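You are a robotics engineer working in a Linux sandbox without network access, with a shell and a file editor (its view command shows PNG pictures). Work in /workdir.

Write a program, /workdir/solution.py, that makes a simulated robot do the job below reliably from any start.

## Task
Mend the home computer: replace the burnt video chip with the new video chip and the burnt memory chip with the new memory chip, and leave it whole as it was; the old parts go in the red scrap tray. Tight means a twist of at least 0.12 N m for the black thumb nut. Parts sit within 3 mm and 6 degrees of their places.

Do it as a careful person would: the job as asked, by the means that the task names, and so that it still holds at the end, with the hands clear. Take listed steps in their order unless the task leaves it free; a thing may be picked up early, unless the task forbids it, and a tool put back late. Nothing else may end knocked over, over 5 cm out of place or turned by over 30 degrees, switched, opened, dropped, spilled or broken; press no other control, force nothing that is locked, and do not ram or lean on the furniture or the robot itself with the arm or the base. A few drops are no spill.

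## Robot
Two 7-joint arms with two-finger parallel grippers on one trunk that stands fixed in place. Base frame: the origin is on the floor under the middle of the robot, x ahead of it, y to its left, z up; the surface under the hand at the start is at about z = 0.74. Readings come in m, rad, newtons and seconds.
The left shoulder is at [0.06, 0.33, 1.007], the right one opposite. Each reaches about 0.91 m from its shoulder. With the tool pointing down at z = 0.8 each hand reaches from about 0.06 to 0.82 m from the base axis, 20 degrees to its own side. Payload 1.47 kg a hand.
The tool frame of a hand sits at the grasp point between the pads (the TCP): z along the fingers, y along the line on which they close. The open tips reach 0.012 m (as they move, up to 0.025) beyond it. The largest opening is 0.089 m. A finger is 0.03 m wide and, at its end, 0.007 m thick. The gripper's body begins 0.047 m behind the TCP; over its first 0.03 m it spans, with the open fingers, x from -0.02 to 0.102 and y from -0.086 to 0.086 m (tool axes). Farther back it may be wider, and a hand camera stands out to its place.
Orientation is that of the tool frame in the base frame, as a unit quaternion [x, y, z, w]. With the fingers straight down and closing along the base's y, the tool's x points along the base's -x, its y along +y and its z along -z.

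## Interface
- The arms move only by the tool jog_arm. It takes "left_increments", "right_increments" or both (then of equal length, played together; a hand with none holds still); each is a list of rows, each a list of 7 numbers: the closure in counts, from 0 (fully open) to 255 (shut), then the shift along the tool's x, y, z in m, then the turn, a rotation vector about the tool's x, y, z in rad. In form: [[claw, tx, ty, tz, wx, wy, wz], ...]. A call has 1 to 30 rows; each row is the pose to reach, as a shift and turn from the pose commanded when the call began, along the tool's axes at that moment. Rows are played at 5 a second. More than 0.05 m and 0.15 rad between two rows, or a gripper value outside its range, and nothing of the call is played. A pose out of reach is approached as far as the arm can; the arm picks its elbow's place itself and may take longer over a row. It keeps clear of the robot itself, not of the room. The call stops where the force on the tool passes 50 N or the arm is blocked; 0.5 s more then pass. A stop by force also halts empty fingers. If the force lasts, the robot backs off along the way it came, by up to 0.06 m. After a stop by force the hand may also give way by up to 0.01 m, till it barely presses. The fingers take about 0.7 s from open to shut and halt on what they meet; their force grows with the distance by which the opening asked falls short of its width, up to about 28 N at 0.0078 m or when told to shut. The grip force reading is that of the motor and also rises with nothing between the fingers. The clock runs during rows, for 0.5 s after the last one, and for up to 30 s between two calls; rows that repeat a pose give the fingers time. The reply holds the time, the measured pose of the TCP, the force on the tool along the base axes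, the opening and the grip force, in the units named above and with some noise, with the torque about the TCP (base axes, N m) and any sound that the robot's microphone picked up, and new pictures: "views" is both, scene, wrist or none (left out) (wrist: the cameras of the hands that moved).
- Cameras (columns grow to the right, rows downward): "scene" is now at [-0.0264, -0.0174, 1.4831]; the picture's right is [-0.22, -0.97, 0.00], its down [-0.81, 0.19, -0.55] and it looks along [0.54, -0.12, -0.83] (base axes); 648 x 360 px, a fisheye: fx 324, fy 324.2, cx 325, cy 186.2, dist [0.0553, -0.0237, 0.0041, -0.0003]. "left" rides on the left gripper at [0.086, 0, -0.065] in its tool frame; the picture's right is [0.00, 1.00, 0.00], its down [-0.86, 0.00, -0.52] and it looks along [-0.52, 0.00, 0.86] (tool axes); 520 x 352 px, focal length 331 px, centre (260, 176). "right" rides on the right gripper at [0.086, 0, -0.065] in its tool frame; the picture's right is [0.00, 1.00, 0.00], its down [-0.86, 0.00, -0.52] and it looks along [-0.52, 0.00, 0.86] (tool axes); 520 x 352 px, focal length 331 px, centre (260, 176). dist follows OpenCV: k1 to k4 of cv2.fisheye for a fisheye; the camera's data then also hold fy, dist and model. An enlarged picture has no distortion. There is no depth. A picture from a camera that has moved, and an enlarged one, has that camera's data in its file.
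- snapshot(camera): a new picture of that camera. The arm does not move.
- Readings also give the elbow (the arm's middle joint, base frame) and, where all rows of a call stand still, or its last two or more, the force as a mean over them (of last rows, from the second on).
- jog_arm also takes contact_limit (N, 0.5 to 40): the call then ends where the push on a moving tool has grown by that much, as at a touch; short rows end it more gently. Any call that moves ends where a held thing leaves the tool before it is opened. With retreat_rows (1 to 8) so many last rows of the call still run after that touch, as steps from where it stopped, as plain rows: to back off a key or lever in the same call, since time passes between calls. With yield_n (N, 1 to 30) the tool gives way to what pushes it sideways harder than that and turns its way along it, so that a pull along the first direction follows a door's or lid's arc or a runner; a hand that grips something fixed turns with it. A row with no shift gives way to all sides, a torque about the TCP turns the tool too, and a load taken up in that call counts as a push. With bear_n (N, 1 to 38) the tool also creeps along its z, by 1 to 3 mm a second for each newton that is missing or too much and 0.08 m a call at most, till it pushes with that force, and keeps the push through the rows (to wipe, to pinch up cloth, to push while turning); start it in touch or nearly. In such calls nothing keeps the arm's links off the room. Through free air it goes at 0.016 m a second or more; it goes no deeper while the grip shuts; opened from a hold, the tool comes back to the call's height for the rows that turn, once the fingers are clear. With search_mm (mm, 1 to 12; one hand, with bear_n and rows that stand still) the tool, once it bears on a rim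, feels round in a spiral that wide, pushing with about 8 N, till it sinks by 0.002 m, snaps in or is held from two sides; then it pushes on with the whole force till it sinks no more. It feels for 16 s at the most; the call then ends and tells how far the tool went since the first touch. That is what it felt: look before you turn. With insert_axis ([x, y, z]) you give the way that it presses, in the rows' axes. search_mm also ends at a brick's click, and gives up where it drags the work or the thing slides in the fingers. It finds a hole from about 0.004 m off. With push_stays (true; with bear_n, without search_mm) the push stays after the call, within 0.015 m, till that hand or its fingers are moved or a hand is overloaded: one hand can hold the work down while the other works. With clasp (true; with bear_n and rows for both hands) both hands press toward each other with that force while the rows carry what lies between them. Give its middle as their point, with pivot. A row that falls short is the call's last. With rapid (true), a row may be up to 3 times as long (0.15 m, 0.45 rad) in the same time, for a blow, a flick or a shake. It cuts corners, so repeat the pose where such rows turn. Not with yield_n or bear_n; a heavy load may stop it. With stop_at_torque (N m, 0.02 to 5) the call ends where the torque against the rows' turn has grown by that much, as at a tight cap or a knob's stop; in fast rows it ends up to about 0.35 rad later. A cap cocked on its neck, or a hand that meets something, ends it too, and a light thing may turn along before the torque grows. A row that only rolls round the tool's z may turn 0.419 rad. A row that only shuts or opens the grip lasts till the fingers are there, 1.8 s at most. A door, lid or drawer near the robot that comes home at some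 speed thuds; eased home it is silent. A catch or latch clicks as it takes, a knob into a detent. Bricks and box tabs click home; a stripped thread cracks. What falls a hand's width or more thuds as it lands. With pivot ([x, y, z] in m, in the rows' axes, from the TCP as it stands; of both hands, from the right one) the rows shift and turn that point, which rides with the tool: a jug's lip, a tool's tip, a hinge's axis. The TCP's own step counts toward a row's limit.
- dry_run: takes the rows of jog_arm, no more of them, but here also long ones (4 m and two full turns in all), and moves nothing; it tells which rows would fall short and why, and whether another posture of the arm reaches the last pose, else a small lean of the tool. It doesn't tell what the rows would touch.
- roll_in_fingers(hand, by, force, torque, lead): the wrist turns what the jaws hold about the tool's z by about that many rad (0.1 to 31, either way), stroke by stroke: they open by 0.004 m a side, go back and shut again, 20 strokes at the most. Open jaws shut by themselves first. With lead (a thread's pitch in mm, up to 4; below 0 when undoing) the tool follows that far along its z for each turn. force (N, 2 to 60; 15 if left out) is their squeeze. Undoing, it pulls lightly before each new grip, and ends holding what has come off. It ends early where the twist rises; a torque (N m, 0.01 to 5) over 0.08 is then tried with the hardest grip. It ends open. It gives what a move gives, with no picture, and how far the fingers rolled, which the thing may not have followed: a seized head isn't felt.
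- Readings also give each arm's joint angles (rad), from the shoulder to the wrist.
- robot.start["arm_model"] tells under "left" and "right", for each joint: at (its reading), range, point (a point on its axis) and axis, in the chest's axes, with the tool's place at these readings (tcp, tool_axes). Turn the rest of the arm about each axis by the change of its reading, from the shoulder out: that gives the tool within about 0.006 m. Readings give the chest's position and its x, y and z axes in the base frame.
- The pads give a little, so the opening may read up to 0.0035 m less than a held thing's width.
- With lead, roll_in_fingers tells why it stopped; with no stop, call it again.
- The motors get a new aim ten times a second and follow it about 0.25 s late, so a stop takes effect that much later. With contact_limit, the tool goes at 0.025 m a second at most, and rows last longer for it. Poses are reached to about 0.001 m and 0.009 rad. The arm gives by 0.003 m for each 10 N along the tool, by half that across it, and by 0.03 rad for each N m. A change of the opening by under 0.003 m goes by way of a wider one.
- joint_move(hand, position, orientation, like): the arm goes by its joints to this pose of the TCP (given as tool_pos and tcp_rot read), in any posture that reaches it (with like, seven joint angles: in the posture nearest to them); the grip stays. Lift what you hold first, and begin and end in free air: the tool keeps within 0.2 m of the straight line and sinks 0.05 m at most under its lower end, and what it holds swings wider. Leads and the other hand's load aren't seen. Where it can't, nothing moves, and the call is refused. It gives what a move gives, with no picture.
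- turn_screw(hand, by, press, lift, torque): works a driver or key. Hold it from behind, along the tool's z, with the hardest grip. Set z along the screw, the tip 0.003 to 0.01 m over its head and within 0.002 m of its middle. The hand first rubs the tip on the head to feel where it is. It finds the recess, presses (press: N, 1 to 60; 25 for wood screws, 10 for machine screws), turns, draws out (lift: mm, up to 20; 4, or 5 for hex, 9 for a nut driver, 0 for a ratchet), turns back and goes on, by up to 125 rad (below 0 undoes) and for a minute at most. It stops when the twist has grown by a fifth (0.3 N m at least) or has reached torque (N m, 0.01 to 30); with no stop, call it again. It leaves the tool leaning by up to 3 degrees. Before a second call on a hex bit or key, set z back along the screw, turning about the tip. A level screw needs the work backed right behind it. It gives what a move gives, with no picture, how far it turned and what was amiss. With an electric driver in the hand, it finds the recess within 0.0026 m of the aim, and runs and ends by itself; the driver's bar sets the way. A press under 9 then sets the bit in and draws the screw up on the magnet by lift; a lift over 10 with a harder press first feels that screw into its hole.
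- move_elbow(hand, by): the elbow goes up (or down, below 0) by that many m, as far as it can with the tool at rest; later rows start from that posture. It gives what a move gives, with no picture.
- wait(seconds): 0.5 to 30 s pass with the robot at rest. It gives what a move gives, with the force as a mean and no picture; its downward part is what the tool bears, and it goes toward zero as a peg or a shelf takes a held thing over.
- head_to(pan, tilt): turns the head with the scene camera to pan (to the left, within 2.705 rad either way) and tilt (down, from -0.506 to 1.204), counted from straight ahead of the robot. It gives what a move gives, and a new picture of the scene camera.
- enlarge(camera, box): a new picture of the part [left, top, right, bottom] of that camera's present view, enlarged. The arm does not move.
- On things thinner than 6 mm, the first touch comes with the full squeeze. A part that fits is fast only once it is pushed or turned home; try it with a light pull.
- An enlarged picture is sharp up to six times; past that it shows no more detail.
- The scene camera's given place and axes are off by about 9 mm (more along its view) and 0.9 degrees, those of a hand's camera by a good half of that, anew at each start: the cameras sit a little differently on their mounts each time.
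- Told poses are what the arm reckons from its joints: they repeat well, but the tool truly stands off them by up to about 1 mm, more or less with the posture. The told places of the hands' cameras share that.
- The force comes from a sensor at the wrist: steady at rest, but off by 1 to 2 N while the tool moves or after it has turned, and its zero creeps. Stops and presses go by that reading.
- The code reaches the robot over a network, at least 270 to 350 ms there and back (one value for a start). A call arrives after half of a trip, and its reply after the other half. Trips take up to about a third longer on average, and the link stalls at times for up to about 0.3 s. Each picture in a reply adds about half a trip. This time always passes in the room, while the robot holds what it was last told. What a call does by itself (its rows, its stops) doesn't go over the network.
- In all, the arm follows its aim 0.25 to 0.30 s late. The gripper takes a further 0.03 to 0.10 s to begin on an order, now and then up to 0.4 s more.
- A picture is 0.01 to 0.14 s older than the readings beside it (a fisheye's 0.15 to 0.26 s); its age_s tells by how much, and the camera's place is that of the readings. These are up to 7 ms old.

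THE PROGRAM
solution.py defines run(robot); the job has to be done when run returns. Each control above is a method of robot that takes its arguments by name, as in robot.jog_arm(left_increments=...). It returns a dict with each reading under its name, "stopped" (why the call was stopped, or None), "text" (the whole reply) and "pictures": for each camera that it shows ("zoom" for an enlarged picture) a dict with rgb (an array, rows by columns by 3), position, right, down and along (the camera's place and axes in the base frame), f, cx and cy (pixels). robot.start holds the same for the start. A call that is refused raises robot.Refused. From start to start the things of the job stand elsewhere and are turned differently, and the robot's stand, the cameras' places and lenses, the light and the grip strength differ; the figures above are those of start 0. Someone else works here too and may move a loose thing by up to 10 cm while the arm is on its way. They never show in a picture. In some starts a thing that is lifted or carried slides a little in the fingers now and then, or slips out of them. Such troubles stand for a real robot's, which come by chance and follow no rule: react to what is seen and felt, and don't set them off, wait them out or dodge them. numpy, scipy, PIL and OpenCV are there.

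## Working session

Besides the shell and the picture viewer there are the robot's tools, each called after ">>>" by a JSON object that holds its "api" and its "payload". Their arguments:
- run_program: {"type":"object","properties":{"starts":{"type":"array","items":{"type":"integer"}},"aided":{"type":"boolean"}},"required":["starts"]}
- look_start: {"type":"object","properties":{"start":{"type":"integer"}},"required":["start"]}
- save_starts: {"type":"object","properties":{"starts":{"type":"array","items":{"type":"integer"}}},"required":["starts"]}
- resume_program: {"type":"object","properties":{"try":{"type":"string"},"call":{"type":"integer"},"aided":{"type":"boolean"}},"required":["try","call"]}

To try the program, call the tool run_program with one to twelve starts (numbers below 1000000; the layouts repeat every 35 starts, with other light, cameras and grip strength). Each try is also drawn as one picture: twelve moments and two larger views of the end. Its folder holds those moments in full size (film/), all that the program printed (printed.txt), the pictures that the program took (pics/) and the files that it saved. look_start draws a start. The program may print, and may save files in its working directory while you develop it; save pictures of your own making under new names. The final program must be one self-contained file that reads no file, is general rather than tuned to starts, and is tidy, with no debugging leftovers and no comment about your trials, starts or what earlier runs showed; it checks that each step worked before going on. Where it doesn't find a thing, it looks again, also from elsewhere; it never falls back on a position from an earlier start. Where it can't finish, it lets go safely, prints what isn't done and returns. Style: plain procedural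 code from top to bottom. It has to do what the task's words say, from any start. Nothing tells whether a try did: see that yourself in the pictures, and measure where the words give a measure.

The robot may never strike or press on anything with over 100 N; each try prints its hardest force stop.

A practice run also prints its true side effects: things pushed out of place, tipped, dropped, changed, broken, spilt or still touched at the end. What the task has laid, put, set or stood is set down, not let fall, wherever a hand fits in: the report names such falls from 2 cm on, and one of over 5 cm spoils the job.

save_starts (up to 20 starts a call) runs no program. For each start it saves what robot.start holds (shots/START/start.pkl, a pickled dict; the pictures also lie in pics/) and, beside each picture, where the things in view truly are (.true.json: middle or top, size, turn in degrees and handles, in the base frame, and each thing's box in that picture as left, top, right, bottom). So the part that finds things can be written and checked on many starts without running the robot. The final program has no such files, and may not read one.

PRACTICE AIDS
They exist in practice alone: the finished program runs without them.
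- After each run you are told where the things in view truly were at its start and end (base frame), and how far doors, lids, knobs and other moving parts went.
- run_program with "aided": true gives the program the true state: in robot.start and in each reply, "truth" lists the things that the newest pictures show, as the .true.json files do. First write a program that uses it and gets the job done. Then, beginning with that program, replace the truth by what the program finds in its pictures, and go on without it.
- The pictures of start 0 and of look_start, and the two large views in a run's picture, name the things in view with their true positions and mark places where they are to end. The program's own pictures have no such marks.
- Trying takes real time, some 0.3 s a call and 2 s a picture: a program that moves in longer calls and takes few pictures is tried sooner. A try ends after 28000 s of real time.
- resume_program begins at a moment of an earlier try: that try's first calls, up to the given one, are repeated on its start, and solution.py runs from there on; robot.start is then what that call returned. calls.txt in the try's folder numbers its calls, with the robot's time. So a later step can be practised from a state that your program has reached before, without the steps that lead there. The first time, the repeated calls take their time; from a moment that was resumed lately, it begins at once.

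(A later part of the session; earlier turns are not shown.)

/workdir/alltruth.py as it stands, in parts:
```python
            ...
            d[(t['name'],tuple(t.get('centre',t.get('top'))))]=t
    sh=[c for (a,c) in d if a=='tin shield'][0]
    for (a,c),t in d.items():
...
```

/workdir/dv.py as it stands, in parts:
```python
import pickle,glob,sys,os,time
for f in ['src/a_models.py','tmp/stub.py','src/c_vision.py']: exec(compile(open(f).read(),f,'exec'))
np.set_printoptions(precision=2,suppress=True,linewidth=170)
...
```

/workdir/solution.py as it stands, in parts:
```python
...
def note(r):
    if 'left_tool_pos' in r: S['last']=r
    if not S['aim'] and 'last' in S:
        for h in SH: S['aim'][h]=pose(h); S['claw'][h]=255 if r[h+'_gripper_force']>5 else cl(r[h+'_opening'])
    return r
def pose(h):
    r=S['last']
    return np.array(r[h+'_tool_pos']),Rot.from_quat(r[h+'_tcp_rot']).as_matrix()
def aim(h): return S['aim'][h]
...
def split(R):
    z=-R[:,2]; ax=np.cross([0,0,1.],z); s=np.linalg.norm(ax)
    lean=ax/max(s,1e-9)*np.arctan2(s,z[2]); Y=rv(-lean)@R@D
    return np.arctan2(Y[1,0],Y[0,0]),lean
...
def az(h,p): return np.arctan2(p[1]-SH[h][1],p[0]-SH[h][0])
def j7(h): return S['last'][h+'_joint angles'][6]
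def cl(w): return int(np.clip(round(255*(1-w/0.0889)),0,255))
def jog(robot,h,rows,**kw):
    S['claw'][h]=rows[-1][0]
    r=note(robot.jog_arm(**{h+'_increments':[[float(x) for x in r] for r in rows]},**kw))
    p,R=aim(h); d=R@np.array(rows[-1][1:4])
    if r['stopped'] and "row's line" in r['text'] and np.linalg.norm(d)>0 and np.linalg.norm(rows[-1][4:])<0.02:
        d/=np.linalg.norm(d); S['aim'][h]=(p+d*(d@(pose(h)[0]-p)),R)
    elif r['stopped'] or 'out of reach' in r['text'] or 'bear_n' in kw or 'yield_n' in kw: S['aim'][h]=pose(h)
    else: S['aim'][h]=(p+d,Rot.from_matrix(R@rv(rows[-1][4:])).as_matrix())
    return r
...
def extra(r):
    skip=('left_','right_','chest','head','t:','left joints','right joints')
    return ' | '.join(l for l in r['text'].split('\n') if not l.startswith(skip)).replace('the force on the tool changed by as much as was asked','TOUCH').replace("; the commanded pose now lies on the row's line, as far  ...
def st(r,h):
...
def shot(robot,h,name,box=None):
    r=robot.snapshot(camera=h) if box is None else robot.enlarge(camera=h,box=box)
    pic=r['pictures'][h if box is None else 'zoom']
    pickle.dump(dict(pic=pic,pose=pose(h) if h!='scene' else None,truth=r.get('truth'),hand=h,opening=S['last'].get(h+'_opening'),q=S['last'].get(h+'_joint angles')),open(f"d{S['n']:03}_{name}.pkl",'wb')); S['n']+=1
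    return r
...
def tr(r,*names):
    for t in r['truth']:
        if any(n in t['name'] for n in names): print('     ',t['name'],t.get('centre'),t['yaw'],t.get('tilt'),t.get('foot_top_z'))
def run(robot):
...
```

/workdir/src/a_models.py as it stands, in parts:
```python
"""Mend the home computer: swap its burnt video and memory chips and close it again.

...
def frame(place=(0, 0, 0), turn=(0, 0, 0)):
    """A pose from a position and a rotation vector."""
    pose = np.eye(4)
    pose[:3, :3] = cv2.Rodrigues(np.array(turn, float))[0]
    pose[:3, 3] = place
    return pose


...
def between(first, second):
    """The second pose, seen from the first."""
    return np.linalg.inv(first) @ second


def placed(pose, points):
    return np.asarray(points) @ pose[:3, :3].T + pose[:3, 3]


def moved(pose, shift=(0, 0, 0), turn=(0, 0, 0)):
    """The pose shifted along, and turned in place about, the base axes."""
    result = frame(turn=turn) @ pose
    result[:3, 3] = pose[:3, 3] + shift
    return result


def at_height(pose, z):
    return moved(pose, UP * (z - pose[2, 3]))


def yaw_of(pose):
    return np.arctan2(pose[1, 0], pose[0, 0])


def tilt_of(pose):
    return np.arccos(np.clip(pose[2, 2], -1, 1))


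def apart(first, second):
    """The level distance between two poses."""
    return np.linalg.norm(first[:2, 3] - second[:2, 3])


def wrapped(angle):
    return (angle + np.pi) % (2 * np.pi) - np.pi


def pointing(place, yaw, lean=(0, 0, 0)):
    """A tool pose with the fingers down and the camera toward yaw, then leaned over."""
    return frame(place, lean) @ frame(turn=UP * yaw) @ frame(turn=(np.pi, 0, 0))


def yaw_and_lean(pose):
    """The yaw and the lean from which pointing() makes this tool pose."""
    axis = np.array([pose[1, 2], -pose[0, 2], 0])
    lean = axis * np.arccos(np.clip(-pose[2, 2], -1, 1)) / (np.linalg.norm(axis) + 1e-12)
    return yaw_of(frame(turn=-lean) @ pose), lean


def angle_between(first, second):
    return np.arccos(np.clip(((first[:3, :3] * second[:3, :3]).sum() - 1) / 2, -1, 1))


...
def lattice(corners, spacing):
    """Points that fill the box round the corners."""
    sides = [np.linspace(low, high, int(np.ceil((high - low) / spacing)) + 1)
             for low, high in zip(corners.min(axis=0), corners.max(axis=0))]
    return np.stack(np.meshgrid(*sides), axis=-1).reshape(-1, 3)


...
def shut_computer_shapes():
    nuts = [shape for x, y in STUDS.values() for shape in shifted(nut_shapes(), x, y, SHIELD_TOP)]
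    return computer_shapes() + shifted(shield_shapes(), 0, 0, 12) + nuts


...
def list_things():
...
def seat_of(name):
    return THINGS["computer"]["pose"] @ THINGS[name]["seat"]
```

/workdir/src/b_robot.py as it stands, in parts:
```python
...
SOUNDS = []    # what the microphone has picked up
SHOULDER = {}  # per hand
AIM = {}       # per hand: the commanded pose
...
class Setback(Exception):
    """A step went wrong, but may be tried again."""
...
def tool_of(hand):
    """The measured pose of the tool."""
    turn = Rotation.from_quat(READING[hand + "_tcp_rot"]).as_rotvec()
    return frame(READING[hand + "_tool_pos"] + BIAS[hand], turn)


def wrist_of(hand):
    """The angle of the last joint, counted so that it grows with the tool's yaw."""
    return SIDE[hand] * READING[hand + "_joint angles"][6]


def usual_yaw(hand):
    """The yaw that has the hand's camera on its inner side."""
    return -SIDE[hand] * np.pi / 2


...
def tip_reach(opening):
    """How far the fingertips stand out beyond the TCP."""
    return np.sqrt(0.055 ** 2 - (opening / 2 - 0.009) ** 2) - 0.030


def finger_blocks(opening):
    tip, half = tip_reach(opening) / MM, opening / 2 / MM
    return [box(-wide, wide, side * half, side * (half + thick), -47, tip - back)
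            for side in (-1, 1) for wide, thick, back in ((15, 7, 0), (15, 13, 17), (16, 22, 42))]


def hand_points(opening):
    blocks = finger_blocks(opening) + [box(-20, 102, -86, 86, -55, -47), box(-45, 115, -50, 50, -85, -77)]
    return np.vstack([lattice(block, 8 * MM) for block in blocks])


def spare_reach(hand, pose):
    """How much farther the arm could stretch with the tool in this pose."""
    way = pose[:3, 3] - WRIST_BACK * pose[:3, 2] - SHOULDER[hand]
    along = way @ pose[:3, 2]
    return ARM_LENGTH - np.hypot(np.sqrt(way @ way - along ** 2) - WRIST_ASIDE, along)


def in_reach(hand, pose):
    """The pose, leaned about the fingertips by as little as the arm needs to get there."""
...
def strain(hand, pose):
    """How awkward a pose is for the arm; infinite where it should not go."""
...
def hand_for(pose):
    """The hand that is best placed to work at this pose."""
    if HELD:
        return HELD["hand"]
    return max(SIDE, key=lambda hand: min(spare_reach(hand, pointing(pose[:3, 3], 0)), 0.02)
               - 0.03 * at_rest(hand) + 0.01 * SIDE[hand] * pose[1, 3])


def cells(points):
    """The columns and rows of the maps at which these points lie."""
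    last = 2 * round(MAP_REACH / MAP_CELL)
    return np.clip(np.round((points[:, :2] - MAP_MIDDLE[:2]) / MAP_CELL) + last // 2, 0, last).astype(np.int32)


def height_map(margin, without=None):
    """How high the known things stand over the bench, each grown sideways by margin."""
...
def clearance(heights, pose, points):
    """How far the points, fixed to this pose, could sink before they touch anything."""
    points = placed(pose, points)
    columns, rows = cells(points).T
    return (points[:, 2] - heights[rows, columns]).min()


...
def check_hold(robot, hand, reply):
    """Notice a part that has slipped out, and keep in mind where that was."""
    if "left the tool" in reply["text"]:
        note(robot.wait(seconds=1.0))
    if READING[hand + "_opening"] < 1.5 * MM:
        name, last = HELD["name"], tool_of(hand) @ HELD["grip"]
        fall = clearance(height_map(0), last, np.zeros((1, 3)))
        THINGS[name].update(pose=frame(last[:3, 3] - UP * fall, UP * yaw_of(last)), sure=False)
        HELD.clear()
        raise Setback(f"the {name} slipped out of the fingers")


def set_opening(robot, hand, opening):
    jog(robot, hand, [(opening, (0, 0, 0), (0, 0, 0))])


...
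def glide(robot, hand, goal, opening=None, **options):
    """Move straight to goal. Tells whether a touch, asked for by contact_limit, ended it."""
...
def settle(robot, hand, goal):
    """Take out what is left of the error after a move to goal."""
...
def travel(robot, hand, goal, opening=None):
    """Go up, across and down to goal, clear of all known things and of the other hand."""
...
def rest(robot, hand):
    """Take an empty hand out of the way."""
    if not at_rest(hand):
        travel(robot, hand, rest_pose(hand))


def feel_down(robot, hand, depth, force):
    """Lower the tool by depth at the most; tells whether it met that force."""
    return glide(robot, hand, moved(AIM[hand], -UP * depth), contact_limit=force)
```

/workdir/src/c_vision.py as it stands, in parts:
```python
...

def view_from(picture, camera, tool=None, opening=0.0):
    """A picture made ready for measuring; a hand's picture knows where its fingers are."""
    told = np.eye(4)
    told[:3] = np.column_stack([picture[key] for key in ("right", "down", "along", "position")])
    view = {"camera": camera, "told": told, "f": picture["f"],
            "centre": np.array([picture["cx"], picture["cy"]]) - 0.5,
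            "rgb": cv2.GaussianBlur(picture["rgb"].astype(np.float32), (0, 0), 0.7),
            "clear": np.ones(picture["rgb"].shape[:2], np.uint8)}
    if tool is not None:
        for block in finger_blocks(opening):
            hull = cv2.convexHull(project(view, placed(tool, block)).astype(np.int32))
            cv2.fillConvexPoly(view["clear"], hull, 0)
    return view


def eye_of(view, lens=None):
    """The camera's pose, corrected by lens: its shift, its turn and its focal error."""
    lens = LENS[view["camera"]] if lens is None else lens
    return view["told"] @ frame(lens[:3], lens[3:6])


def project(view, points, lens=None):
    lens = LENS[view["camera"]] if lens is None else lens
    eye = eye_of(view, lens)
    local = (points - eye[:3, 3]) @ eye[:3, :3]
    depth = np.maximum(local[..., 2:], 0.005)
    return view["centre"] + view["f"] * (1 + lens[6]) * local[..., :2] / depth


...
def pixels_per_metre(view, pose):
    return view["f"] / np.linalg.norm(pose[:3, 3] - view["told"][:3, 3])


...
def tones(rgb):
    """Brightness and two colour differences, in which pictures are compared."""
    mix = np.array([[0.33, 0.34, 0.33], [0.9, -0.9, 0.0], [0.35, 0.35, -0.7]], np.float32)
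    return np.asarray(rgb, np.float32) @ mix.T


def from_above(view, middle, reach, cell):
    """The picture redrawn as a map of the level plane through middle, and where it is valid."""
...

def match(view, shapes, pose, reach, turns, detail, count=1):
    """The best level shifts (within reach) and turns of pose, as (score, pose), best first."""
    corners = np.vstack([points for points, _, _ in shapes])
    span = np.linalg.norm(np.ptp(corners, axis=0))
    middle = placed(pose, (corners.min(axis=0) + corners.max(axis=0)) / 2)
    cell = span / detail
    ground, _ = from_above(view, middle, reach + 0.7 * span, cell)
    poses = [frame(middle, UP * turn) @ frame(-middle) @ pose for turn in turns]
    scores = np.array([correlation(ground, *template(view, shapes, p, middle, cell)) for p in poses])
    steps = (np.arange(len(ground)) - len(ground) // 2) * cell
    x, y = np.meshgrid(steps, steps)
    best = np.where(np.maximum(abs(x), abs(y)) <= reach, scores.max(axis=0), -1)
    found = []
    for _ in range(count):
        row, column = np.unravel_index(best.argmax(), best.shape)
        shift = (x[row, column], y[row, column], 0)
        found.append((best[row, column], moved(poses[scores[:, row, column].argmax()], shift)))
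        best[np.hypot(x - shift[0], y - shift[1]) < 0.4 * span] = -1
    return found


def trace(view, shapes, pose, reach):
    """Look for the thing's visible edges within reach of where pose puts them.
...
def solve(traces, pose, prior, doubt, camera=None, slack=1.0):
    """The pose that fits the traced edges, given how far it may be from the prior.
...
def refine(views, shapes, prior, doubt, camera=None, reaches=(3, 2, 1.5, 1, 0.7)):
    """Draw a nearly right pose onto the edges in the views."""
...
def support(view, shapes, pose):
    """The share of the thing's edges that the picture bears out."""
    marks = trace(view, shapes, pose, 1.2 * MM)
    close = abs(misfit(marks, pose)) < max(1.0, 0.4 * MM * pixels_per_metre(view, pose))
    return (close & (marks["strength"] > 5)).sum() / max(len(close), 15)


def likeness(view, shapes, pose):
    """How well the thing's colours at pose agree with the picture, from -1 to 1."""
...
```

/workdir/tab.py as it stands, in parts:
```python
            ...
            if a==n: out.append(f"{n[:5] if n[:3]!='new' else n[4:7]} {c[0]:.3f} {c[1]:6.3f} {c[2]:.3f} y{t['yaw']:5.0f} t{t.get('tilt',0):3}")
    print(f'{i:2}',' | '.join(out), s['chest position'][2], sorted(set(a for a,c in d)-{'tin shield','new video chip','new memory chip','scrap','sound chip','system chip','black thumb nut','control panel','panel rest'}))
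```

```bash
cd /workdir && python3 - <<'EOF'
s=open('src/c_vision.py').read()
a=s.index('def view_from'); b=s.index('def eye_of')
s=s[:a]+'''LENS = {}        # per camera: its shift, its turn and its focal error
FIRST_VIEW = {}  # per hand: the picture of the start
LENS_DOUBT = (0.005, 0.005, 0.005, 0.01, 0.01, 0.01, 0.01)
# How far a pose may be off: along and about the thing's own axes.
FREE = (0.01, 0.01, 0.01, 0.3, 0.3, 0.1)
LEVEL = (0.01, 0.01, 0.01, 0.03, 0.03, 0.1)
FLAT = (0.01, 0.01, 1e-5, 1e-5, 1e-5, 0.1)
GRIPPED = (0.001, 0.0003, 0.0005, 0.003, 0.02, 0.003)


def view_from(picture, camera):
    """A picture made ready for measuring; a hand's picture knows where its fingers are."""
    told = np.eye(4)
    told[:3] = np.column_stack([picture[key] for key in ("right", "down", "along", "position")])
    view = {"camera": camera, "told": moved(told, BIAS[camera]), "f": picture["f"],
            "centre": np.array([picture["cx"], picture["cy"]]) - 0.5,
            "rgb": cv2.GaussianBlur(picture["rgb"].astype(np.float32), (0, 0), 0.7),
            "clear": np.ones(picture["rgb"].shape[:2], np.uint8)}
    if camera in SIDE:
        view["tool"] = tool_of(camera)
        view["told"][:3, 3] = placed(view["tool"], CAMERA_MOUNT)
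        for block in finger_blocks(READING[camera + "_opening"]):
            hull = cv2.convexHull(project(view, placed(view["tool"], block)).astype(np.int32))
            cv2.fillConvexPoly(view["clear"], hull, 0)
    return view


'''+s[b:]
s=s.replace('''def match(view, shapes, pose, reach, turns, detail, count=1):
    """The best level shifts (within reach) and turns of pose, as (score, pose), best first."""''','''def match(view, shapes, pose, reach, turns, fineness=1, count=1):
    """The best level shifts (within reach) and turns of pose, as (score, pose), best first."""''')
s=s.replace("cell = span / detail","cell = min(span / 24, 3 * MM) / fineness")
s=s.rstrip('\n')+'''


def quality(view, shapes, pose):
    return (support(view, shapes, pose) + likeness(view, shapes, pose)) / 2


def sight(view, shapes, guess, reach, sweep, doubt=LEVEL):
    """The thing's pose in one view, within reach of guess and turned by sweep at the most.

    Slots and fins repeat and two ends may look alike, so those near misses are tried too.
    """
    pose = match(view, shapes, guess, reach, np.arange(-sweep, sweep + DEG, 15 * DEG))[0][1]
    pose = match(view, shapes, pose, 4 * MM, np.arange(-10, 11, 2.5) * DEG * (sweep > 0), 2)[0][1]
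    trials = [refine([view], shapes, pose @ frame(np.array(shift) * MM, UP * flip), doubt)
              for shift in ((0, 0, 0), (-7, 0, 0), (7, 0, 0), (0, -5, 0), (0, 5, 0))
              for flip in ((0, np.pi) if sweep > np.pi / 2 else (0,))]
    return max(trials, key=lambda trial: quality(view, shapes, trial) - 0.005 * angle_between(guess, trial))


def combine(views, shapes, poses, prior, doubt, camera=None):
    """One pose that fits several views, each of which has shown the thing at its own pose."""
    traces = [trace(view, shapes, pose, 1.5 * MM) for view, pose in zip(views, poses)]
    pose = solve(traces, prior, prior, doubt, camera, slack=20)
    return refine(views, shapes, pose, doubt, camera, (2, 1.5, 1, 0.7, 0.7))


'''
open('src/c_vision.py','w').write(s)
EOF
cat > src/d_finding.py <<'EOF'
# ---------------------------------------------------------------- finding things

ALL_ROUND = np.arange(-180, 180, 15) * DEG
RECOGNISED = 0.55


def look(robot, hand, name=None, pose=None, margin=0.0):
    """A picture from a hand at rest; with a name, enlarged round that thing at pose."""
    check = note(robot.wait(seconds=0.5))
    if HELD:
        check_hold(robot, hand, check)
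    if name is None:
        return view_from(robot.snapshot(camera=hand)["pictures"][hand], hand)
    first = FIRST_VIEW[hand]
    pose = first["tool"] @ between(tool_of(hand), pose)
    pixels = project(first, placed(pose, THINGS[name]["bounds"]))
    size = np.array(first["clear"].shape[::-1])
    share = min(((np.ptp(pixels, axis=0) + 2 * margin * pixels_per_metre(first, pose)) / size).max(), 1)
    corner = np.clip((pixels.min(axis=0) + pixels.max(axis=0) - share * size) / 2, 0, (1 - share) * size)
    window = [int(value) for value in (*corner, *(corner + share * size))]
    return view_from(robot.enlarge(camera=hand, box=window)["pictures"]["zoom"], hand)


def survey(robot):
    """With the arms out of the way, the head's view of the bench, then of its two halves."""
    for hand in SIDE:
        rest(robot, hand)
    note(robot.head_to(pan=0.0, tilt=0.9))
    note(robot.wait(seconds=0.5))
    return [view_from(robot.enlarge(camera="scene", box=window)["pictures"]["zoom"], "scene")
            for window in ([165, 26, 485, 346], [150, 90, 350, 290], [300, 90, 500, 290])]


def candidates(views, shapes, turns=ALL_ROUND):
    """Poses on the bench at which the views show something like the thing, best first."""
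    found = []
    for view in views:
        eye = eye_of(view)
        middle = eye[:3, 3] + eye[:3, 2] * (BENCH_Z - eye[2, 3]) / eye[2, 2]
        reach = min(1.2 * (eye[2, 3] - BENCH_Z), 0.42)
        found += match(view, shapes, frame(middle), reach, turns, count=4)
    poses = []
    for score, pose in sorted(found, key=lambda entry: -entry[0]):
        if score > 0.4 and all(apart(pose, other) > 0.02 for other in poses):
            poses.append(pose)
    return poses


def map_plain_bench(view):
    """Map the wide even patches round the computer: there is nothing lying on those."""
    ground, valid = from_above(view, MAP_MIDDLE, MAP_REACH, MAP_CELL)
    ground = cv2.GaussianBlur(ground, (0, 0), 1.0)
    step = np.sqrt((np.array(np.gradient(ground, axis=(0, 1))) ** 2).sum(axis=(0, 3)))
    even = ((step < 0.025 * (ground[..., 0] + 20)) & valid).astype(np.uint8)
    _, patches, stats, _ = cv2.connectedComponentsWithStats(cv2.erode(even, np.ones((5, 5))), connectivity=4)
    columns, rows = cells(placed(THINGS["computer"]["pose"], lattice(box(-170, 170, -140, 100, 0, 0), 0.01))).T
    near = [patch for patch in set(patches[rows, columns]) - {0} if stats[patch, 4] * MAP_CELL ** 2 > 0.03]
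    PLAIN["bench"] = np.isin(patches, near)


def hover(robot, hand, name, pose, yaw, back=0.0):
    """Bring the hand's camera over a thing, as near as the things round it allow."""
    place = pose[:3, 3] + UP * (THINGS[name]["top"] + 0.055) - [back, 0, 0]
    goal = in_reach(hand, pointing(place, yaw))
    opening = None if HELD else FULL_OPENING
    room = clearance(height_map(12 * MM), goal, hand_points(opening or 0.0))
    travel(robot, hand, moved(goal, UP * max(0.02 - room, 0)), opening)


def levelled(pose):
    """The pose set upright if it nearly is so."""
    return frame(pose[:3, 3], UP * yaw_of(pose)) if tilt_of(pose) < 6 * DEG else pose


def examine(robot, name, guess, sure=False, turn=0.0):
    """Measure a thing near guess with a hand's camera; None if it isn't there.

    One view will do for a thing that is still where it surely was; else two are combined.
    """
    hand, shapes = hand_for(guess), THINGS[name]["shapes"]
    sweep = 0 if name in STUDS else 15 * DEG if sure else np.pi
    views, poses = [], []
    for back in (0.0, 0.06):
        hover(robot, hand, name, guess, usual_yaw(hand) + SIDE[hand] * turn, back)
        view = look(robot, hand, name, guess, 0.03)
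        pose = sight(view, shapes, guess, 0.03, sweep)
        if quality(view, shapes, pose) < RECOGNISED - 0.1:
            return None
        if sure and not views:
            still = combine([view], shapes, [pose], guess, FLAT)
            if apart(still, guess) < 4 * MM and quality(view, shapes, still) > max(
                    RECOGNISED, quality(view, shapes, pose) - 0.08):
                return still
        views.append(view)
        poses.append(pose)
        guess = at_height(frame(pose[:3, 3], UP * yaw_of(pose)), guess[2, 3])
        sweep = min(sweep, 15 * DEG)
    pose = combine(views, shapes, poses, guess, FREE)
    if np.mean([quality(view, shapes, pose) for view in views]) < RECOGNISED:
        return None
    return levelled(pose)


def guesses(robot, name):
    """Places at which to look for a missing thing, from ever wider searches."""
    thing, computer = THINGS[name], THINGS["computer"]["pose"]
    turns = [0] if name in STUDS else ALL_ROUND
    stations = [thing["pose"]] if thing["pose"] is not None else []
    if not HELD:
        stations += [None] + [computer @ frame((x, y, 0)) for x, y in (
            (-0.17, 0.14), (-0.17, -0.12), (0, 0), (0, 0.18), (0.17, 0.14), (0.17, -0.12))]
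    for station in stations:
        if station is None:
            views = survey(robot)
        else:
            hand = hand_for(station)
            height = 0.08 if HELD else 0.17
            travel(robot, hand, pointing(at_height(station, BENCH_Z + height)[:3, 3], usual_yaw(hand)),
                   None if HELD else FULL_OPENING)
            views = [look(robot, hand)]
        others = [other["pose"] for other in THINGS.values()
                  if other is not thing and other["sure"] and abs(other["radius"] - thing["radius"]) < MM]
        yield from [pose for pose in candidates(views, thing["shapes"], turns)
                    if apart(pose, computer) < 0.38 and all(apart(pose, other) > 0.02 for other in others)][:2]


def locate(robot, name):
    """Measure where a thing is now, searching for it if it isn't where it was."""
    thing, pose = THINGS[name], None
    if thing["pose"] is not None:
        pose = examine(robot, name, thing["pose"], thing["sure"])
    if pose is None:
        for count, guess in enumerate(guesses(robot, name)):
            pose = examine(robot, name, guess, turn=(count % 2) * 60 * DEG)
            if pose is not None:
                break
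        else:
            raise Setback(f"the {name} is nowhere to be seen")
    thing.update(pose=pose, sure=True)
    return pose


def feel_height(robot, hand, computer):
    """Touch the shield's top to learn at what height this hand truly is."""
    spot = placed(computer, np.array([-48 * SIDE[hand], 0, SHIELD_TOP + 30]) * MM)
    travel(robot, hand, pointing(spot + UP * tip_reach(0), usual_yaw(hand)), 0.0)
    for _ in range(3):
        touched = feel_down(robot, hand, 0.04, 4)
        tips = placed(tool_of(hand), np.vstack(finger_blocks(0)))[:, 2].min()
        error = BENCH_Z + SHIELD_TOP * MM - tips
        if touched and abs(error) < 8 * MM:
            BIAS[hand][2] += error
            AIM[hand] = moved(AIM[hand], UP * error)
            return
    raise Setback(f"the {hand} hand did not feel the shield")


def calibrate(robot, hand):
    """Find how the hand's camera sits on its mount from views of the shut computer.

    Gives the computer's pose as this hand reckons it.
    """
    shapes, computer = shut_computer_shapes(), THINGS["computer"]["pose"]
    views, poses = [], []
    for x, y, height, turn in ((0, 0, 130, 0), (-35, -35, 100, -30), (30, 35, 100, 0),
                               (-20, 30, 120, 75), (-20, -10, 110, 150)):
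        place = computer[:3, 3] + np.array([x, y * SIDE[hand], height]) * MM
        travel(robot, hand, pointing(place, usual_yaw(hand) + SIDE[hand] * turn * DEG), FULL_OPENING)
        view = look(robot, hand)
        pose = sight(view, shapes, computer, 0.04, 15 * DEG)
        if support(view, shapes, pose) < 0.6:
            raise Setback(f"the {hand} hand does not see the computer")
        if not views:
            computer = THINGS["computer"]["pose"] = at_height(levelled(pose), BENCH_Z)
            before = BIAS[hand].copy()
            feel_height(robot, hand, computer)
            view["told"] = moved(view["told"], BIAS[hand] - before)
        views.append(view)
        poses.append(pose)
    computer = combine(views, shapes, poses, computer, FLAT, hand)
    if min(support(view, shapes, computer) for view in views) < 0.5:
        LENS[hand] = np.zeros(7)
        raise Setback(f"the views of the {hand} hand do not agree")
    return computer


def place_computer(pose):
    """Enter the computer at this pose, with its parts in their seats."""
    THINGS["computer"].update(pose=pose, sure=True)
    for name, thing in THINGS.items():
        if "seat" in thing and not name.startswith("new"):
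            thing.update(pose=seat_of(name), sure=True, seated=True)


def get_bearings(robot):
    """Find the computer, bring all cameras into agreement on it, and spot the loose things."""
    views, shapes = survey(robot), shut_computer_shapes()
    found = candidates(views[:1], shapes)
    if not found:
        raise Setback("the computer is nowhere to be seen")
    seen = match(views[0], shapes, found[0], 0.015, np.arange(-10, 11, 2) * DEG, 2)[0][1]
    place_computer(seen)
    main = hand_for(seen)
    other = next(hand for hand in SIDE if hand != main)
    reckoned = calibrate(robot, other)
    place_computer(reckoned)
    place_computer(calibrate(robot, main))
    computer = THINGS["computer"]["pose"]
    BIAS[other] += (computer - reckoned)[:3, 3]
    AIM[other] = moved(AIM[other], (computer - reckoned)[:3, 3])
    BIAS["scene"] += (computer - seen)[:3, 3]
    for view in views:
        view["told"] = moved(view["told"], (computer - seen)[:3, 3])
    map_plain_bench(views[0])
    for thing in THINGS.values():
        if thing["pose"] is None:
            found = candidates(views, thing["shapes"])
            thing["pose"] = next((pose for pose in found if apart(pose, computer) < 0.33), None)


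EOF
cat > src/e_handling.py <<'EOF'
# ---------------------------------------------------------------- taking and setting down

PLAY = 10 * MM  # by how much the fingers stand wider than a part before and after they hold it


def proper_grips(name):
    """The tool poses, in the part's frame, with which the part goes into its seat."""
    thing = THINGS[name]
    place = thing["hold"].mean(axis=0) * [1, 1, 0] + UP * (thing["tips"] + tip_reach(np.ptp(thing["hold"][:, 1])))
    return [pointing(place, yaw) for yaw in np.arange(0, 360, 45 if name in STUDS else 180) * DEG]


def plumb_strain(hand, pose):
    """The strain of a pose from which the tool may hardly lean, even when a little higher."""
    reached = in_reach(hand, moved(pose, UP * 0.015))
    return strain(hand, reached) + 10 * angle_between(reached, pose) if angle_between(reached, pose) < 4.2 * DEG else np.inf


def plan_proper_grip(name):
    """(hand, tool pose, width) to take the part as it goes into its seat; None if it can't be."""
    thing, heights = THINGS[name], height_map(2 * MM, name)
    width = np.ptp(thing["hold"][:, 1])
    points = hand_points(width + PLAY)
    plans = []
    for hand, grip in itertools.product(SIDE, proper_grips(name)):
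        tool = thing["pose"] @ grip
        at_seat = seat_of(name) @ grip
        if name in STUDS:
            at_seat = pointing(at_seat[:3, 3], usual_yaw(hand))
        cost = plumb_strain(hand, tool) + plumb_strain(hand, at_seat) + 0.1 * angle_between(tool, at_seat)
        if cost < np.inf and tilt_of(thing["pose"]) < DEG and clearance(heights, tool, points) > MM:
            plans.append((cost, hand, in_reach(hand, tool), width))
    return min(plans, key=lambda plan: plan[0])[1:] if plans else None


def grip_directions(name):
    """Ways to close on a part, as (cost, axis of the part, tool pose with the TCP at its middle)."""
    thing = THINGS[name]
    middle = placed(thing["pose"], thing["hold"].mean(axis=0))
    for axis, sign, twist in itertools.product(range(3), (1, -1), (0, -10 * DEG, 10 * DEG)):
        across = sign * thing["pose"][:3, axis]
        slope = np.arcsin(np.clip(across[2], -1, 1))
        if abs(slope) > 45 * DEG:
            continue
        upright = pointing(middle, np.arctan2(across[1], across[0]) + np.pi / 2 + twist)
        for roll, lean in itertools.product((0, -8, 8, -16, 16), range(-30, 61, 6)):
            tool = upright @ frame(turn=(roll * DEG - slope, 0, 0)) @ frame(turn=(0, lean * DEG, 0))
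            yield 2 * abs(twist) + 2 * abs(roll) * DEG + 0.1 * (axis != 1), axis, tool


def plan_any_grip(name, failed):
    """(hand, tool pose, width) of the easiest grip that holds the part, to move it elsewhere."""
    thing = THINGS[name]
    with_part, without_part = height_map(2 * MM), height_map(2 * MM, name)
    sizes = np.ptp(thing["hold"], axis=0)
    hands = [(hand_points(size + PLAY), hand_points(size)) for size in sizes]
    solid = lattice(thing["hold"], MM)
    faces = [[placed(thing["pose"], solid[solid[:, axis] == end]) for end in set(thing["hold"][:, axis])]
             for axis in range(3)]
    plans = []
    for cost, axis, tool in grip_directions(name):
        low_corner = FINGER_HALF_WIDTH * np.clip(2 * tool[2, 0], -0.6, 0.6)
        for aside in (0, -7 * MM, 7 * MM):
            pose = tool @ frame((aside - low_corner, 0, -tip_reach(sizes[axis])))
            again = sum(np.exp(-3 * angle_between(between(thing["pose"], pose), old)) for old in failed)
            plans += [(cost + strain(hand, pose) + 15 * abs(aside) + again, hand, axis, pose) for hand in SIDE]
    for area, (cost, hand, axis, pose) in itertools.product((55, 30), sorted(plans, key=lambda plan: plan[0])):
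        if cost == np.inf:
            continue
        rise = UP - pose[2, 1] * pose[:3, 1]
        pose = moved(pose, -rise * sizes[2] / 2)
        for _ in range(3):
            room = min(clearance(with_part, pose, hands[axis][0]), clearance(without_part, pose, hands[axis][1]))
            pose = moved(pose, rise / rise[2] * max(MM - room, 0))
        touching = [placed(np.linalg.inv(pose), face) for face in faces[axis]]
        overlap = min(((abs(face[:, 0]) < FINGER_HALF_WIDTH) & (face[:, 2] < tip_reach(sizes[axis]))).sum()
                      for face in touching)
        if room > 0 and overlap >= area and spare_reach(hand, pose) > 0:
            return hand, pose, sizes[axis]
    raise Setback(f"no grip reaches the {name}")


def take(robot, name, failed):
    """Look where the part is, close the fingers on it and lift it a little."""
    thing = THINGS[name]
    locate(robot, name)
    for other in ("scrap tray", "chip pad"):
        near = THINGS[other]
        if not (thing["seated"] or near["sure"] or near["pose"] is None) and apart(near["pose"], thing["pose"]) < 0.12:
            pose = examine(robot, other, near["pose"])
            near.update(pose=near["pose"] if pose is None else pose, sure=True)
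            locate(robot, name)
    if thing["seated"]:
        thing["pose"] = seat_of(name)
    proper = plan_proper_grip(name) if thing["seated"] or len(failed) % 3 < 2 else None
    hand, tool, width = proper or plan_any_grip(name, failed)
    failed.append(between(thing["pose"], tool))
    travel(robot, hand, moved(tool, UP * 0.02), width + PLAY)
    if glide(robot, hand, tool, contact_limit=5):
        if tool_of(hand)[2, 3] > tool[2, 3] + 2 * MM:
            raise Setback(f"the fingers met something on their way to the {name}")
        glide(robot, hand, moved(tool_of(hand), UP * 0.5 * MM))
    elif proper:
        settle(robot, hand, tool)
    grip = between(tool_of(hand), thing["pose"])
    set_opening(robot, hand, 0.0)
    if abs(READING[hand + "_opening"] - width) > (min(4 * MM, 0.6 * width) if proper else 0.6 * width):
        set_opening(robot, hand, width + PLAY)
        raise Setback(f"the fingers missed the {name}")
    HELD.update(hand=hand, name=name, grip=grip, proper=bool(proper))
    if thing["seated"] and name in STUDS:
        unscrew(robot, hand)
    elif glide(robot, hand, in_reach(hand, moved(AIM[hand], UP * 0.015)), contact_limit=20):
        release(robot)
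        raise Setback(f"the {name} does not come free")
    thing["seated"] = False
    failed.clear()


def release(robot):
    """Open the fingers and draw them up off the part."""
    hand, name = HELD["hand"], HELD["name"]
    pose = tool_of(hand) @ HELD["grip"]
    THINGS[name].update(pose=frame(pose[:3, 3], UP * yaw_of(pose)), sure=HELD["proper"])
    HELD.clear()
    set_opening(robot, hand, min(READING[hand + "_opening"] + PLAY + 2 * MM, FULL_OPENING))
    glide(robot, hand, in_reach(hand, moved(AIM[hand], UP * 0.03)))


def resting_tool(pose, heights):
    """The tool pose that sets the held part down with the turn and at the place of pose."""
    pose = moved(pose, -UP * clearance(heights, pose, THINGS[HELD["name"]]["bounds"]))
    return pose @ np.linalg.inv(HELD["grip"])


def set_down(robot, tool):
    """Lower the held part to about this tool pose, till it is felt to rest, and let go."""
    hand, name = HELD["hand"], HELD["name"]
    travel(robot, hand, moved(tool, UP * 0.02))
    for _ in range(2):
        touched = glide(robot, hand, moved(tool, -UP * 0.012), contact_limit=3.5)
        if tool_of(hand)[2, 3] < tool[2, 3] + 3 * MM:
            break
    if not touched:
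        raise Setback(f"nothing was felt under the {name}")
    release(robot)
    pose = THINGS[name]["pose"]
    THINGS[name]["pose"] = moved(pose, -UP * clearance(height_map(0, name), pose, np.zeros((1, 3))))


def free_places(name):
    """Bare places on the bench with room for the part and the fingers, nearest its seat first."""
    bare = PLAIN["bench"] & (height_map(0) < BENCH_Z + MM)
    room = cv2.distanceTransform(bare.astype(np.uint8), cv2.DIST_L2, 5) * MAP_CELL
    places = lattice(box(-300, 300, -400, 400, 0, 0), 0.015) + at_height(seat_of(name), BENCH_Z)[:3, 3]
    columns, rows = cells(places).T
    places = places[room[rows, columns] > max(THINGS[name]["radius"] + 0.012, 0.045)]
    return sorted(places, key=lambda place: apart(frame(place), seat_of(name)))


def put_aside(robot):
    """Stand the held part on a free place from which it is easy to take to its seat."""
    hand, name = HELD["hand"], HELD["name"]
    seat, heights = seat_of(name), height_map(6 * MM)
    fitter = max(SIDE, key=lambda side: spare_reach(side, pointing(seat[:3, 3], 0)))
    points = hand_points(READING[hand + "_opening"] + PLAY)
    for place in free_places(name):
        if not all(0.05 < spare_reach(side, pointing(place, 0)) < 0.4 for side in (hand, fitter)):
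            continue
        plans = []
        for turn in np.arange(-180, 180, 30) * DEG:
            tool = resting_tool(frame(place, UP * (yaw_of(seat) + turn)), heights)
            if clearance(heights, tool, points) > -3 * MM:
                plans.append((strain(hand, tool) + 0.3 * abs(turn), tool))
        cost, tool = min(plans, key=lambda plan: plan[0], default=(np.inf, None))
        if cost < np.inf:
            return set_down(robot, tool)
    raise Setback(f"there is no free place for the {name}")


def plan_tray_place():
    """The tool pose that lays the held chip in the tray, tipped as little as reach allows."""
    hand, bounds = HELD["hand"], THINGS[HELD["name"]]["bounds"]
    heights = height_map(6 * MM)
    tray = THINGS["scrap tray"]["pose"]
    floor = np.full_like(heights, tray[2, 3] + TRAY_FLOOR * MM)
    points = np.vstack([hand_points(READING[hand + "_opening"] + PLAY + 2 * MM),
                        placed(HELD["grip"], lattice(bounds, 8 * MM))])
    yaw = yaw_and_lean(AIM[hand])[0]
    plans = []
    for place in lattice(box(-36, 36, -18, 18, 0, 0), 0.0125):
        for turn, tip in itertools.product(ALL_ROUND, np.arange(-42, 43, 7) * DEG):
            pose = frame(placed(tray, place), UP * turn) @ frame(turn=(0, tip, 0))
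            tool = resting_tool(pose, floor)
            if spare_reach(hand, moved(tool, UP * 0.01)) > 0:
                plans.append((strain(hand, tool) + 0.1 * abs(wrapped(yaw_of(tool) - yaw))
                              + 2 * np.hypot(abs(place[0]) - 0.024, place[1]), tool))
    for cost, tool in sorted(plans, key=lambda plan: plan[0]):
        if cost < np.inf and clearance(heights, tool, points) > -MM:
            return tool
    raise Setback("there is no place within reach in the scrap tray")


def in_tray(name):
    place = between(THINGS["scrap tray"]["pose"], THINGS[name]["pose"])[:3, 3]
    return (abs(place) < THINGS["scrap tray"]["bounds"].max(axis=0) - 6 * MM).all()


# ---------------------------------------------------------------- fitting parts

THREAD_PITCH, THREAD_LENGTH = 0.8 * MM, 4.8 * MM
TIGHT = 0.18


def inspect_grip(robot):
    """Measure how the part sits in the fingers; tells whether it can be fitted like that."""
    hand, name = HELD["hand"], HELD["name"]
    shapes = THINGS[name]["shapes"]
    view = look(robot, hand, name, tool_of(hand) @ HELD["grip"], 0.012)
    expected = view["tool"] @ HELD["grip"]
    pose = sight(view, shapes, expected, 0.008, 0, GRIPPED)
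    if quality(view, shapes, pose) < RECOGNISED:
        return False
    pose = combine([view], shapes, [pose], expected, GRIPPED)
    HELD["grip"] = between(view["tool"], pose)
    return HELD["grip"][2, 2] < -np.cos(5 * DEG)


def insert(robot):
    """Bring the held part into its seat, or a nut onto its stud; tells whether it went in."""
    hand, name = HELD["hand"], HELD["name"]
    seat, entry = seat_of(name), THINGS[name]["entry"]
    home = THREAD_LENGTH if name in STUDS else 0.0
    if name in STUDS:
        seat = moved(seat, turn=UP * (usual_yaw(hand) - yaw_of(seat @ np.linalg.inv(HELD["grip"]))))

    def over_seat(shift):
        tool = in_reach(hand, moved(seat, shift) @ np.linalg.inv(HELD["grip"]))
        return moved(tool, (moved(seat, shift) - tool @ HELD["grip"])[:3, 3])

    travel(robot, hand, over_seat(UP * (entry + 0.012)))
    ring = [(0, 0, 0)] + [1.3 * MM * np.array([np.cos(a), np.sin(a), 0])
                          for a in np.array([90, 270, 30, 210, 150, 330]) * DEG]
    for count, shift in enumerate(ring):
        if count in (0, 3) and not inspect_grip(robot):
            return False
        above = over_seat(shift + UP * (entry + 3 * MM))
        glide(robot, hand, above)
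        settle(robot, hand, above)
        SOUNDS.clear()
        for force in (4, 6):
            glide(robot, hand, moved(above, -UP * (entry + 7 * MM - home)), contact_limit=force)
            height = (tool_of(hand) @ HELD["grip"] - seat)[2, 3]
            if height < home + 1.5 * MM or any("snap" in sound for sound in SOUNDS):
                return True
        glide(robot, hand, above)
    return False


def roll(robot, hand, wrist, lead=0.0, regrip=False, **options):
    """Roll the tool till its last joint is at wrist, following a thread of that lead.

    With regrip the fingers let go for the roll and shut again after it.
    """
    angle = wrist_of(hand) - wrist
    opening = READING[hand + "_opening"] + PLAY if regrip else 0.0
    rows = [(opening, UP * lead * turn / (2 * np.pi), UP * turn)
            for turn in np.linspace(0, angle, int(abs(angle) / 0.415) + 2)]
    return jog(robot, hand, rows + [(0.0, *rows[-1][1:])] if regrip else rows[1:], **options)


def unscrew(robot, hand):
    """Turn the held nut stroke by stroke till a light pull lifts it off its stud."""
    wrist, turned = wrist_of(hand), 0.0
    for stroke in range(14):
        if stroke:
            roll(robot, hand, -WRIST_RANGE, regrip=True)
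        turned += WRIST_RANGE - wrist_of(hand)
        roll(robot, hand, WRIST_RANGE, THREAD_PITCH)
        if turned / (2 * np.pi) * THREAD_PITCH > THREAD_LENGTH:
            on_stud = AIM[hand]
            if not glide(robot, hand, moved(on_stud, UP * 0.012), contact_limit=4):
                roll(robot, hand, wrist)
                return
            glide(robot, hand, on_stud)
    release(robot)
    raise Setback("a nut does not come off its stud")


def screw_on(robot):
    """Turn the held nut down its stud till it is tight, and let go."""
    hand, name = HELD["hand"], HELD["name"]
    grip = proper_grips(name)[0]
    centred = in_reach(hand, pointing((seat_of(name) @ grip)[:3, 3] + UP * THREAD_LENGTH, usual_yaw(hand)))
    set_opening(robot, hand, READING[hand + "_opening"] + PLAY)
    settle(robot, hand, centred)
    set_opening(robot, hand, 0.0)
    HELD["grip"] = np.linalg.inv(grip)
    glide(robot, hand, moved(centred, -UP * MM))
    tight = 0
    for stroke in range(14):
        if stroke:
            roll(robot, hand, WRIST_RANGE, regrip=True)
        start = wrist_of(hand)
        reply = roll(robot, hand, -WRIST_RANGE, THREAD_PITCH * (stroke < 7), stop_at_torque=TIGHT)
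        tight = bool(reply["stopped"]) * (1 + tight * (start - wrist_of(hand) < 0.6))
        if tight == 2:
            break
    release(robot)
    if tight < 2:
        raise Setback(f"the {name} does not get tight")


# ---------------------------------------------------------------- the job

def take_off(robot, name, failed):
    """Take a part off the computer and stand it on the bench."""
    take(robot, name, failed)
    put_aside(robot)


def scrap(robot, name, failed):
    """Pull a burnt chip and lay it in the scrap tray."""
    if not THINGS["scrap tray"]["sure"]:
        locate(robot, "scrap tray")
    take(robot, name, failed)
    tray = THINGS["scrap tray"]
    try:
        locate(robot, "scrap tray")
    except Setback:
        tray["sure"] = False
        raise
    set_down(robot, plan_tray_place())
    THINGS[name]["sure"] = False
    locate(robot, name)
    if not in_tray(name):
        raise Setback(f"the {name} is not in the tray")


def fit(robot, name, failed):
    """Take a part, by way of a free place if it lies awkwardly, and make it fast in its seat."""
    thing = THINGS[name]
    take(robot, name, failed)
    if not HELD["proper"]:
        put_aside(robot)
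        take(robot, name, failed)
    if not (HELD["proper"] and insert(robot)):
        raise Setback(f"the {name} needs a better grip")
    if name in STUDS:
        screw_on(robot)
    else:
        release(robot)
    thing.update(pose=seat_of(name), sure=True, seated=True)
    error = between(seat_of(name), locate(robot, name))
    if np.linalg.norm(error[:3, 3]) > 2 * MM or angle_between(error, frame()) > 4 * DEG and name not in STUDS:
        thing["seated"] = name in STUDS and apart(error, frame()) < 3 * MM
        raise Setback(f"the {name} does not sit right")


def let_go(robot):
    """Get rid of a held part safely: on a free place, or else on whatever is under it."""
    try:
        if HELD:
            put_aside(robot)
    except Setback as setback:
        print("Setback:", setback)
        if HELD:
            feel_down(robot, HELD["hand"], 0.12, 4)
            release(robot)


def attempt(robot, step, *arguments):
    """Do a step, again after each setback; tells whether it got done."""
    for _ in range(8):
        try:
            let_go(robot)
            step(robot, *arguments)
            return True
        except (Setback, robot.Refused) as setback:
            print("Setback:", setback)
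    return False


def wake_up(robot):
    for table in (READING, SOUNDS, HELD):
        table.clear()
    note(robot.start)
    list_things()
    for camera in (*SIDE, "scene"):
        BIAS[camera], LENS[camera] = np.zeros(3), np.zeros(7)
    for hand in SIDE:
        joint = robot.start["arm_model"][hand]["point"][0]
        SHOULDER[hand] = READING["chest position"] + np.array(joint) @ READING["chest axes"]
        AIM[hand], OPENING[hand] = tool_of(hand), FULL_OPENING
        FIRST_VIEW[hand] = view_from(robot.start["pictures"][hand], hand)


def run(robot):
    wake_up(robot)
    steps = [(take_off, name) for name in (*STUDS, "shield")]
    for kind, cover in (("video", "heat sink"), ("memory", "clock board")):
        steps += [(take_off, cover), (scrap, f"burnt {kind} chip"), (fit, f"new {kind} chip"), (fit, cover)]
    steps += [(fit, name) for name in ("shield", *STUDS)]
    if attempt(robot, get_bearings):
        while steps and attempt(robot, *steps[0], []):
            steps.pop(0)
    for hand in SIDE:
        attempt(robot, rest, hand)
    for step, name in steps:
        print("Not done:", step.__name__.replace("_", " "), "the", name)
    if not steps:
        print("Both chips are replaced and the computer is shut again.")
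EOF
cat > dev_tail.py <<'EOF'


# ================= development only =================
import pickle, builtins, time, traceback, functools
np.set_printoptions(precision=1, suppress=True, linewidth=200)
DEV = {"n": 0, "depth": 0, "truth": {}, "t0": time.time()}
def LOG(*a):
    with open('log.txt', 'a') as f: builtins.print(f"{READING.get('t',0):6.1f}" + ' ' * (1+DEV['depth']), *a, file=f, sep=' ')
def print(*a):
    builtins.print(round(READING.get('t',0)), *a); LOG('PRINT', *a)
def SH(x):
    if isinstance(x, np.ndarray) and x.shape == (4, 4):
        t = tilt_of(x) / DEG
        return '(%.1f %.1f %.1f y%.1f t%.1f)' % (*(x[:3, 3] * 1000), yaw_of(x) / DEG, t if t<110 else t-180)
    if isinstance(x, (float, np.floating)): return '%.4f' % x
    if isinstance(x, dict): return 'view%s' % x.get('n') if 'told' in x else '{..}'
    if isinstance(x, (list, tuple)): return '[' + ' '.join(SH(y) for y in x[:4]) + ']' if len(x) and not isinstance(x[0], tuple) else '[..]'
    if isinstance(x, (str, int, bool, np.bool_)) or x is None: return str(x)
    return ''
def TRUE(name):
    key = {'shield': 'tin shield', 'computer': 'tin shield'}.get(name, 'thumb nut' if 'nut' in name else name)
    return ' '.join('T[%s y%s t%s z%s]' % (np.round(np.array(t['centre']) * 1000).astype(int), t.get('yaw'), t.get('tilt'), t.get('foot_top_z')) for t in READING.get('truth') or [] if key in t['name'] and 'centre' in t)
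def spy(fn, after=None, before=False):
    f = globals()[fn]
    @functools.wraps(f)
    def g(*a, **k):
        args = ' '.join(SH(x) for x in a).strip()
        if before: LOG('>', fn, args); DEV['depth'] += 1
        t = time.process_time()
        try: r = f(*a, **k)
        finally: DEV['depth'] -= before
        t = time.process_time() - t
        LOG(fn, args, '->', SH(r), after(r, *a, **k) if after else '', 'cpu%.1f' % t if t > 1.5 and not before else '')
        return r
    globals()[fn] = g
_view_from = view_from
def view_from(picture, camera):
    v = _view_from(picture, camera); v['n'] = DEV['n']; DEV['n'] += 1
    pickle.dump(dict(pic=picture, view={k: x for k, x in v.items() if k != 'rgb'}, lens={k: x.copy() for k, x in LENS.items()}, truth=DEV.get('last'), t=READING.get('t'), held=dict(HELD), bias={k: x.copy() for k, x in BIAS.items()},
                     things={k: (t['pose'], t['sure'], t.get('seated')) for k, t in THINGS.items()}), open('v%03d.pkl' % v['n'], 'wb'))
    return v
class Proxy:
    def __init__(s, robot): s.r = robot; s.start = robot.start; s.Refused = robot.Refused; s.calls = 0
    def __getattr__(s, name):
        def call(**k):
            r = getattr(s.r, name)(**k); s.calls += 1; DEV['calls'] = s.calls
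            if r.get('pictures') and r.get('truth') is not None: DEV['last'] = READING['truth'] = r['truth']
            skip = ('left_', 'right_', 'chest', 'head p', 't:', 'left joints', 'right joints')
            extra = ' | '.join(l for l in r['text'].split('\n') if not l.startswith(skip)).replace('the force on the tool changed by as much as was asked', 'TOUCH').replace("; the commanded pose now lies on the row's line, as far along as the tool got", '')
            if name == 'jog_arm':
                h = 'left' if 'left_increments' in k else 'right'
                with open('moves.txt', 'a') as f: builtins.print(s.calls, r['t'], h[0], len(k[h + '_increments']), k[h + '_increments'][-1][0], {a: b for a, b in k.items() if 'incr' not in a} or '', SH(frame(r[h + '_tool_pos'] + BIAS[h], Rotation.from_quat(r[h + '_tcp_rot']).as_rotvec())), 'F', r[h + '_force'], 'Mz', r[h + '_moment'][2], 'op', r[h + '_opening'], r[h + '_gripper_force'], 'j7', r[h + '_joint angles'][6], extra[:200], file=f)
            if any(w in extra for w in ('reach', 'left the', 'blocked', 'thud', 'crack', 'passed')) and name not in ('enlarge','snapshot'): LOG('!!', s.calls, extra[:250])
            return r
        return call
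spy('sight', lambda r, v, s, *a, **k: 'sup %.2f like %.2f' % (support(v, s, r), likeness(v, s, r)))
spy('combine', lambda r, vs, s, *a, **k: ' '.join('%.2f/%.2f' % (support(v, s, r), likeness(v, s, r)) for v in vs))
spy('examine', lambda r, robot, name, *a, **k: TRUE(name))
spy('calibrate', lambda r, robot, h: '%s bias %s %s' % (LENS[h] * 1000, BIAS[h] * 1000, TRUE('computer')), True)
spy('get_bearings', lambda r, robot: ' '.join(n + SH(THINGS[n]['pose']) for n in THINGS if not THINGS[n]['sure']) + str({k: b * 1000 for k, b in BIAS.items()}), True)
spy('inspect_grip', lambda r, robot: SH(HELD['grip']) + SH(tool_of(HELD['hand']) @ HELD['grip']) + TRUE(HELD['name']))
for _f in ('candidates', 'plan_proper_grip', 'plan_any_grip', 'plan_tray_place', 'insert', 'unscrew', 'screw_on'): spy(_f)
spy('set_down')
spy('take', lambda r, *a: SH(HELD['grip']) + ' op %s' % READING[HELD['hand'] + '_opening'])
def _saved(fn):
    f = globals()[fn]
    @functools.wraps(f)
    def g(robot, name, *a):
        LOG('>>>', fn, name, 'call', DEV.get('calls'), 'real', round(time.time() - DEV['t0']))
        pickle.dump({k: globals()[k] for k in ('THINGS', 'SHOULDER', 'AIM', 'OPENING', 'BIAS', 'HELD', 'PLAIN', 'LENS')}, open('s%04d.pkl' % DEV['calls'], 'wb'))
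        return f(robot, name, *a)
    globals()[fn] = g
for _f in ('take_off', 'scrap', 'fit'): _saved(_f)
_run = run
def run(robot):
    try: _run(Proxy(robot))
    except Exception: print(traceback.format_exc()[-900:])
    LOG('END real', round(time.time() - DEV['t0']), 'pictures', DEV['n'])
EOF
cat > build.sh <<'EOF'
#!/bin/bash
# build.sh [final | extra dev file]
cd /workdir
cat src/*.py > tmp/core.py
if [ "$1" = final ]; then cp tmp/core.py solution.py; else cat tmp/core.py dev_tail.py $1 > solution.py; fi
python3 -c "import ast;ast.parse(open('solution.py').read())" && wc -l solution.py
EOF
cat > tmp/x_bear.py <<'EOF'
def _run(robot):
    wake_up(robot)
    get_bearings(robot)
    for name in ('new video chip','new memory chip','chip pad','scrap tray'):
        if THINGS[name]['pose'] is not None: examine(robot,name,THINGS[name]['pose'])
EOF
chmod +x build.sh; ./build.sh tmp/x_bear.py; python3 -m pyflakes solution.py 2>&1 | head
```

```text
1457 solution.py
python3.13: No module named pyflakes
```

```bash
cd /workdir && wc -l src/* dev_tail.py
```

```text
  223 src/a_models.py
  247 src/b_robot.py
  272 src/c_vision.py
  220 src/d_finding.py
  412 src/e_handling.py
   78 dev_tail.py
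 1452 total
```

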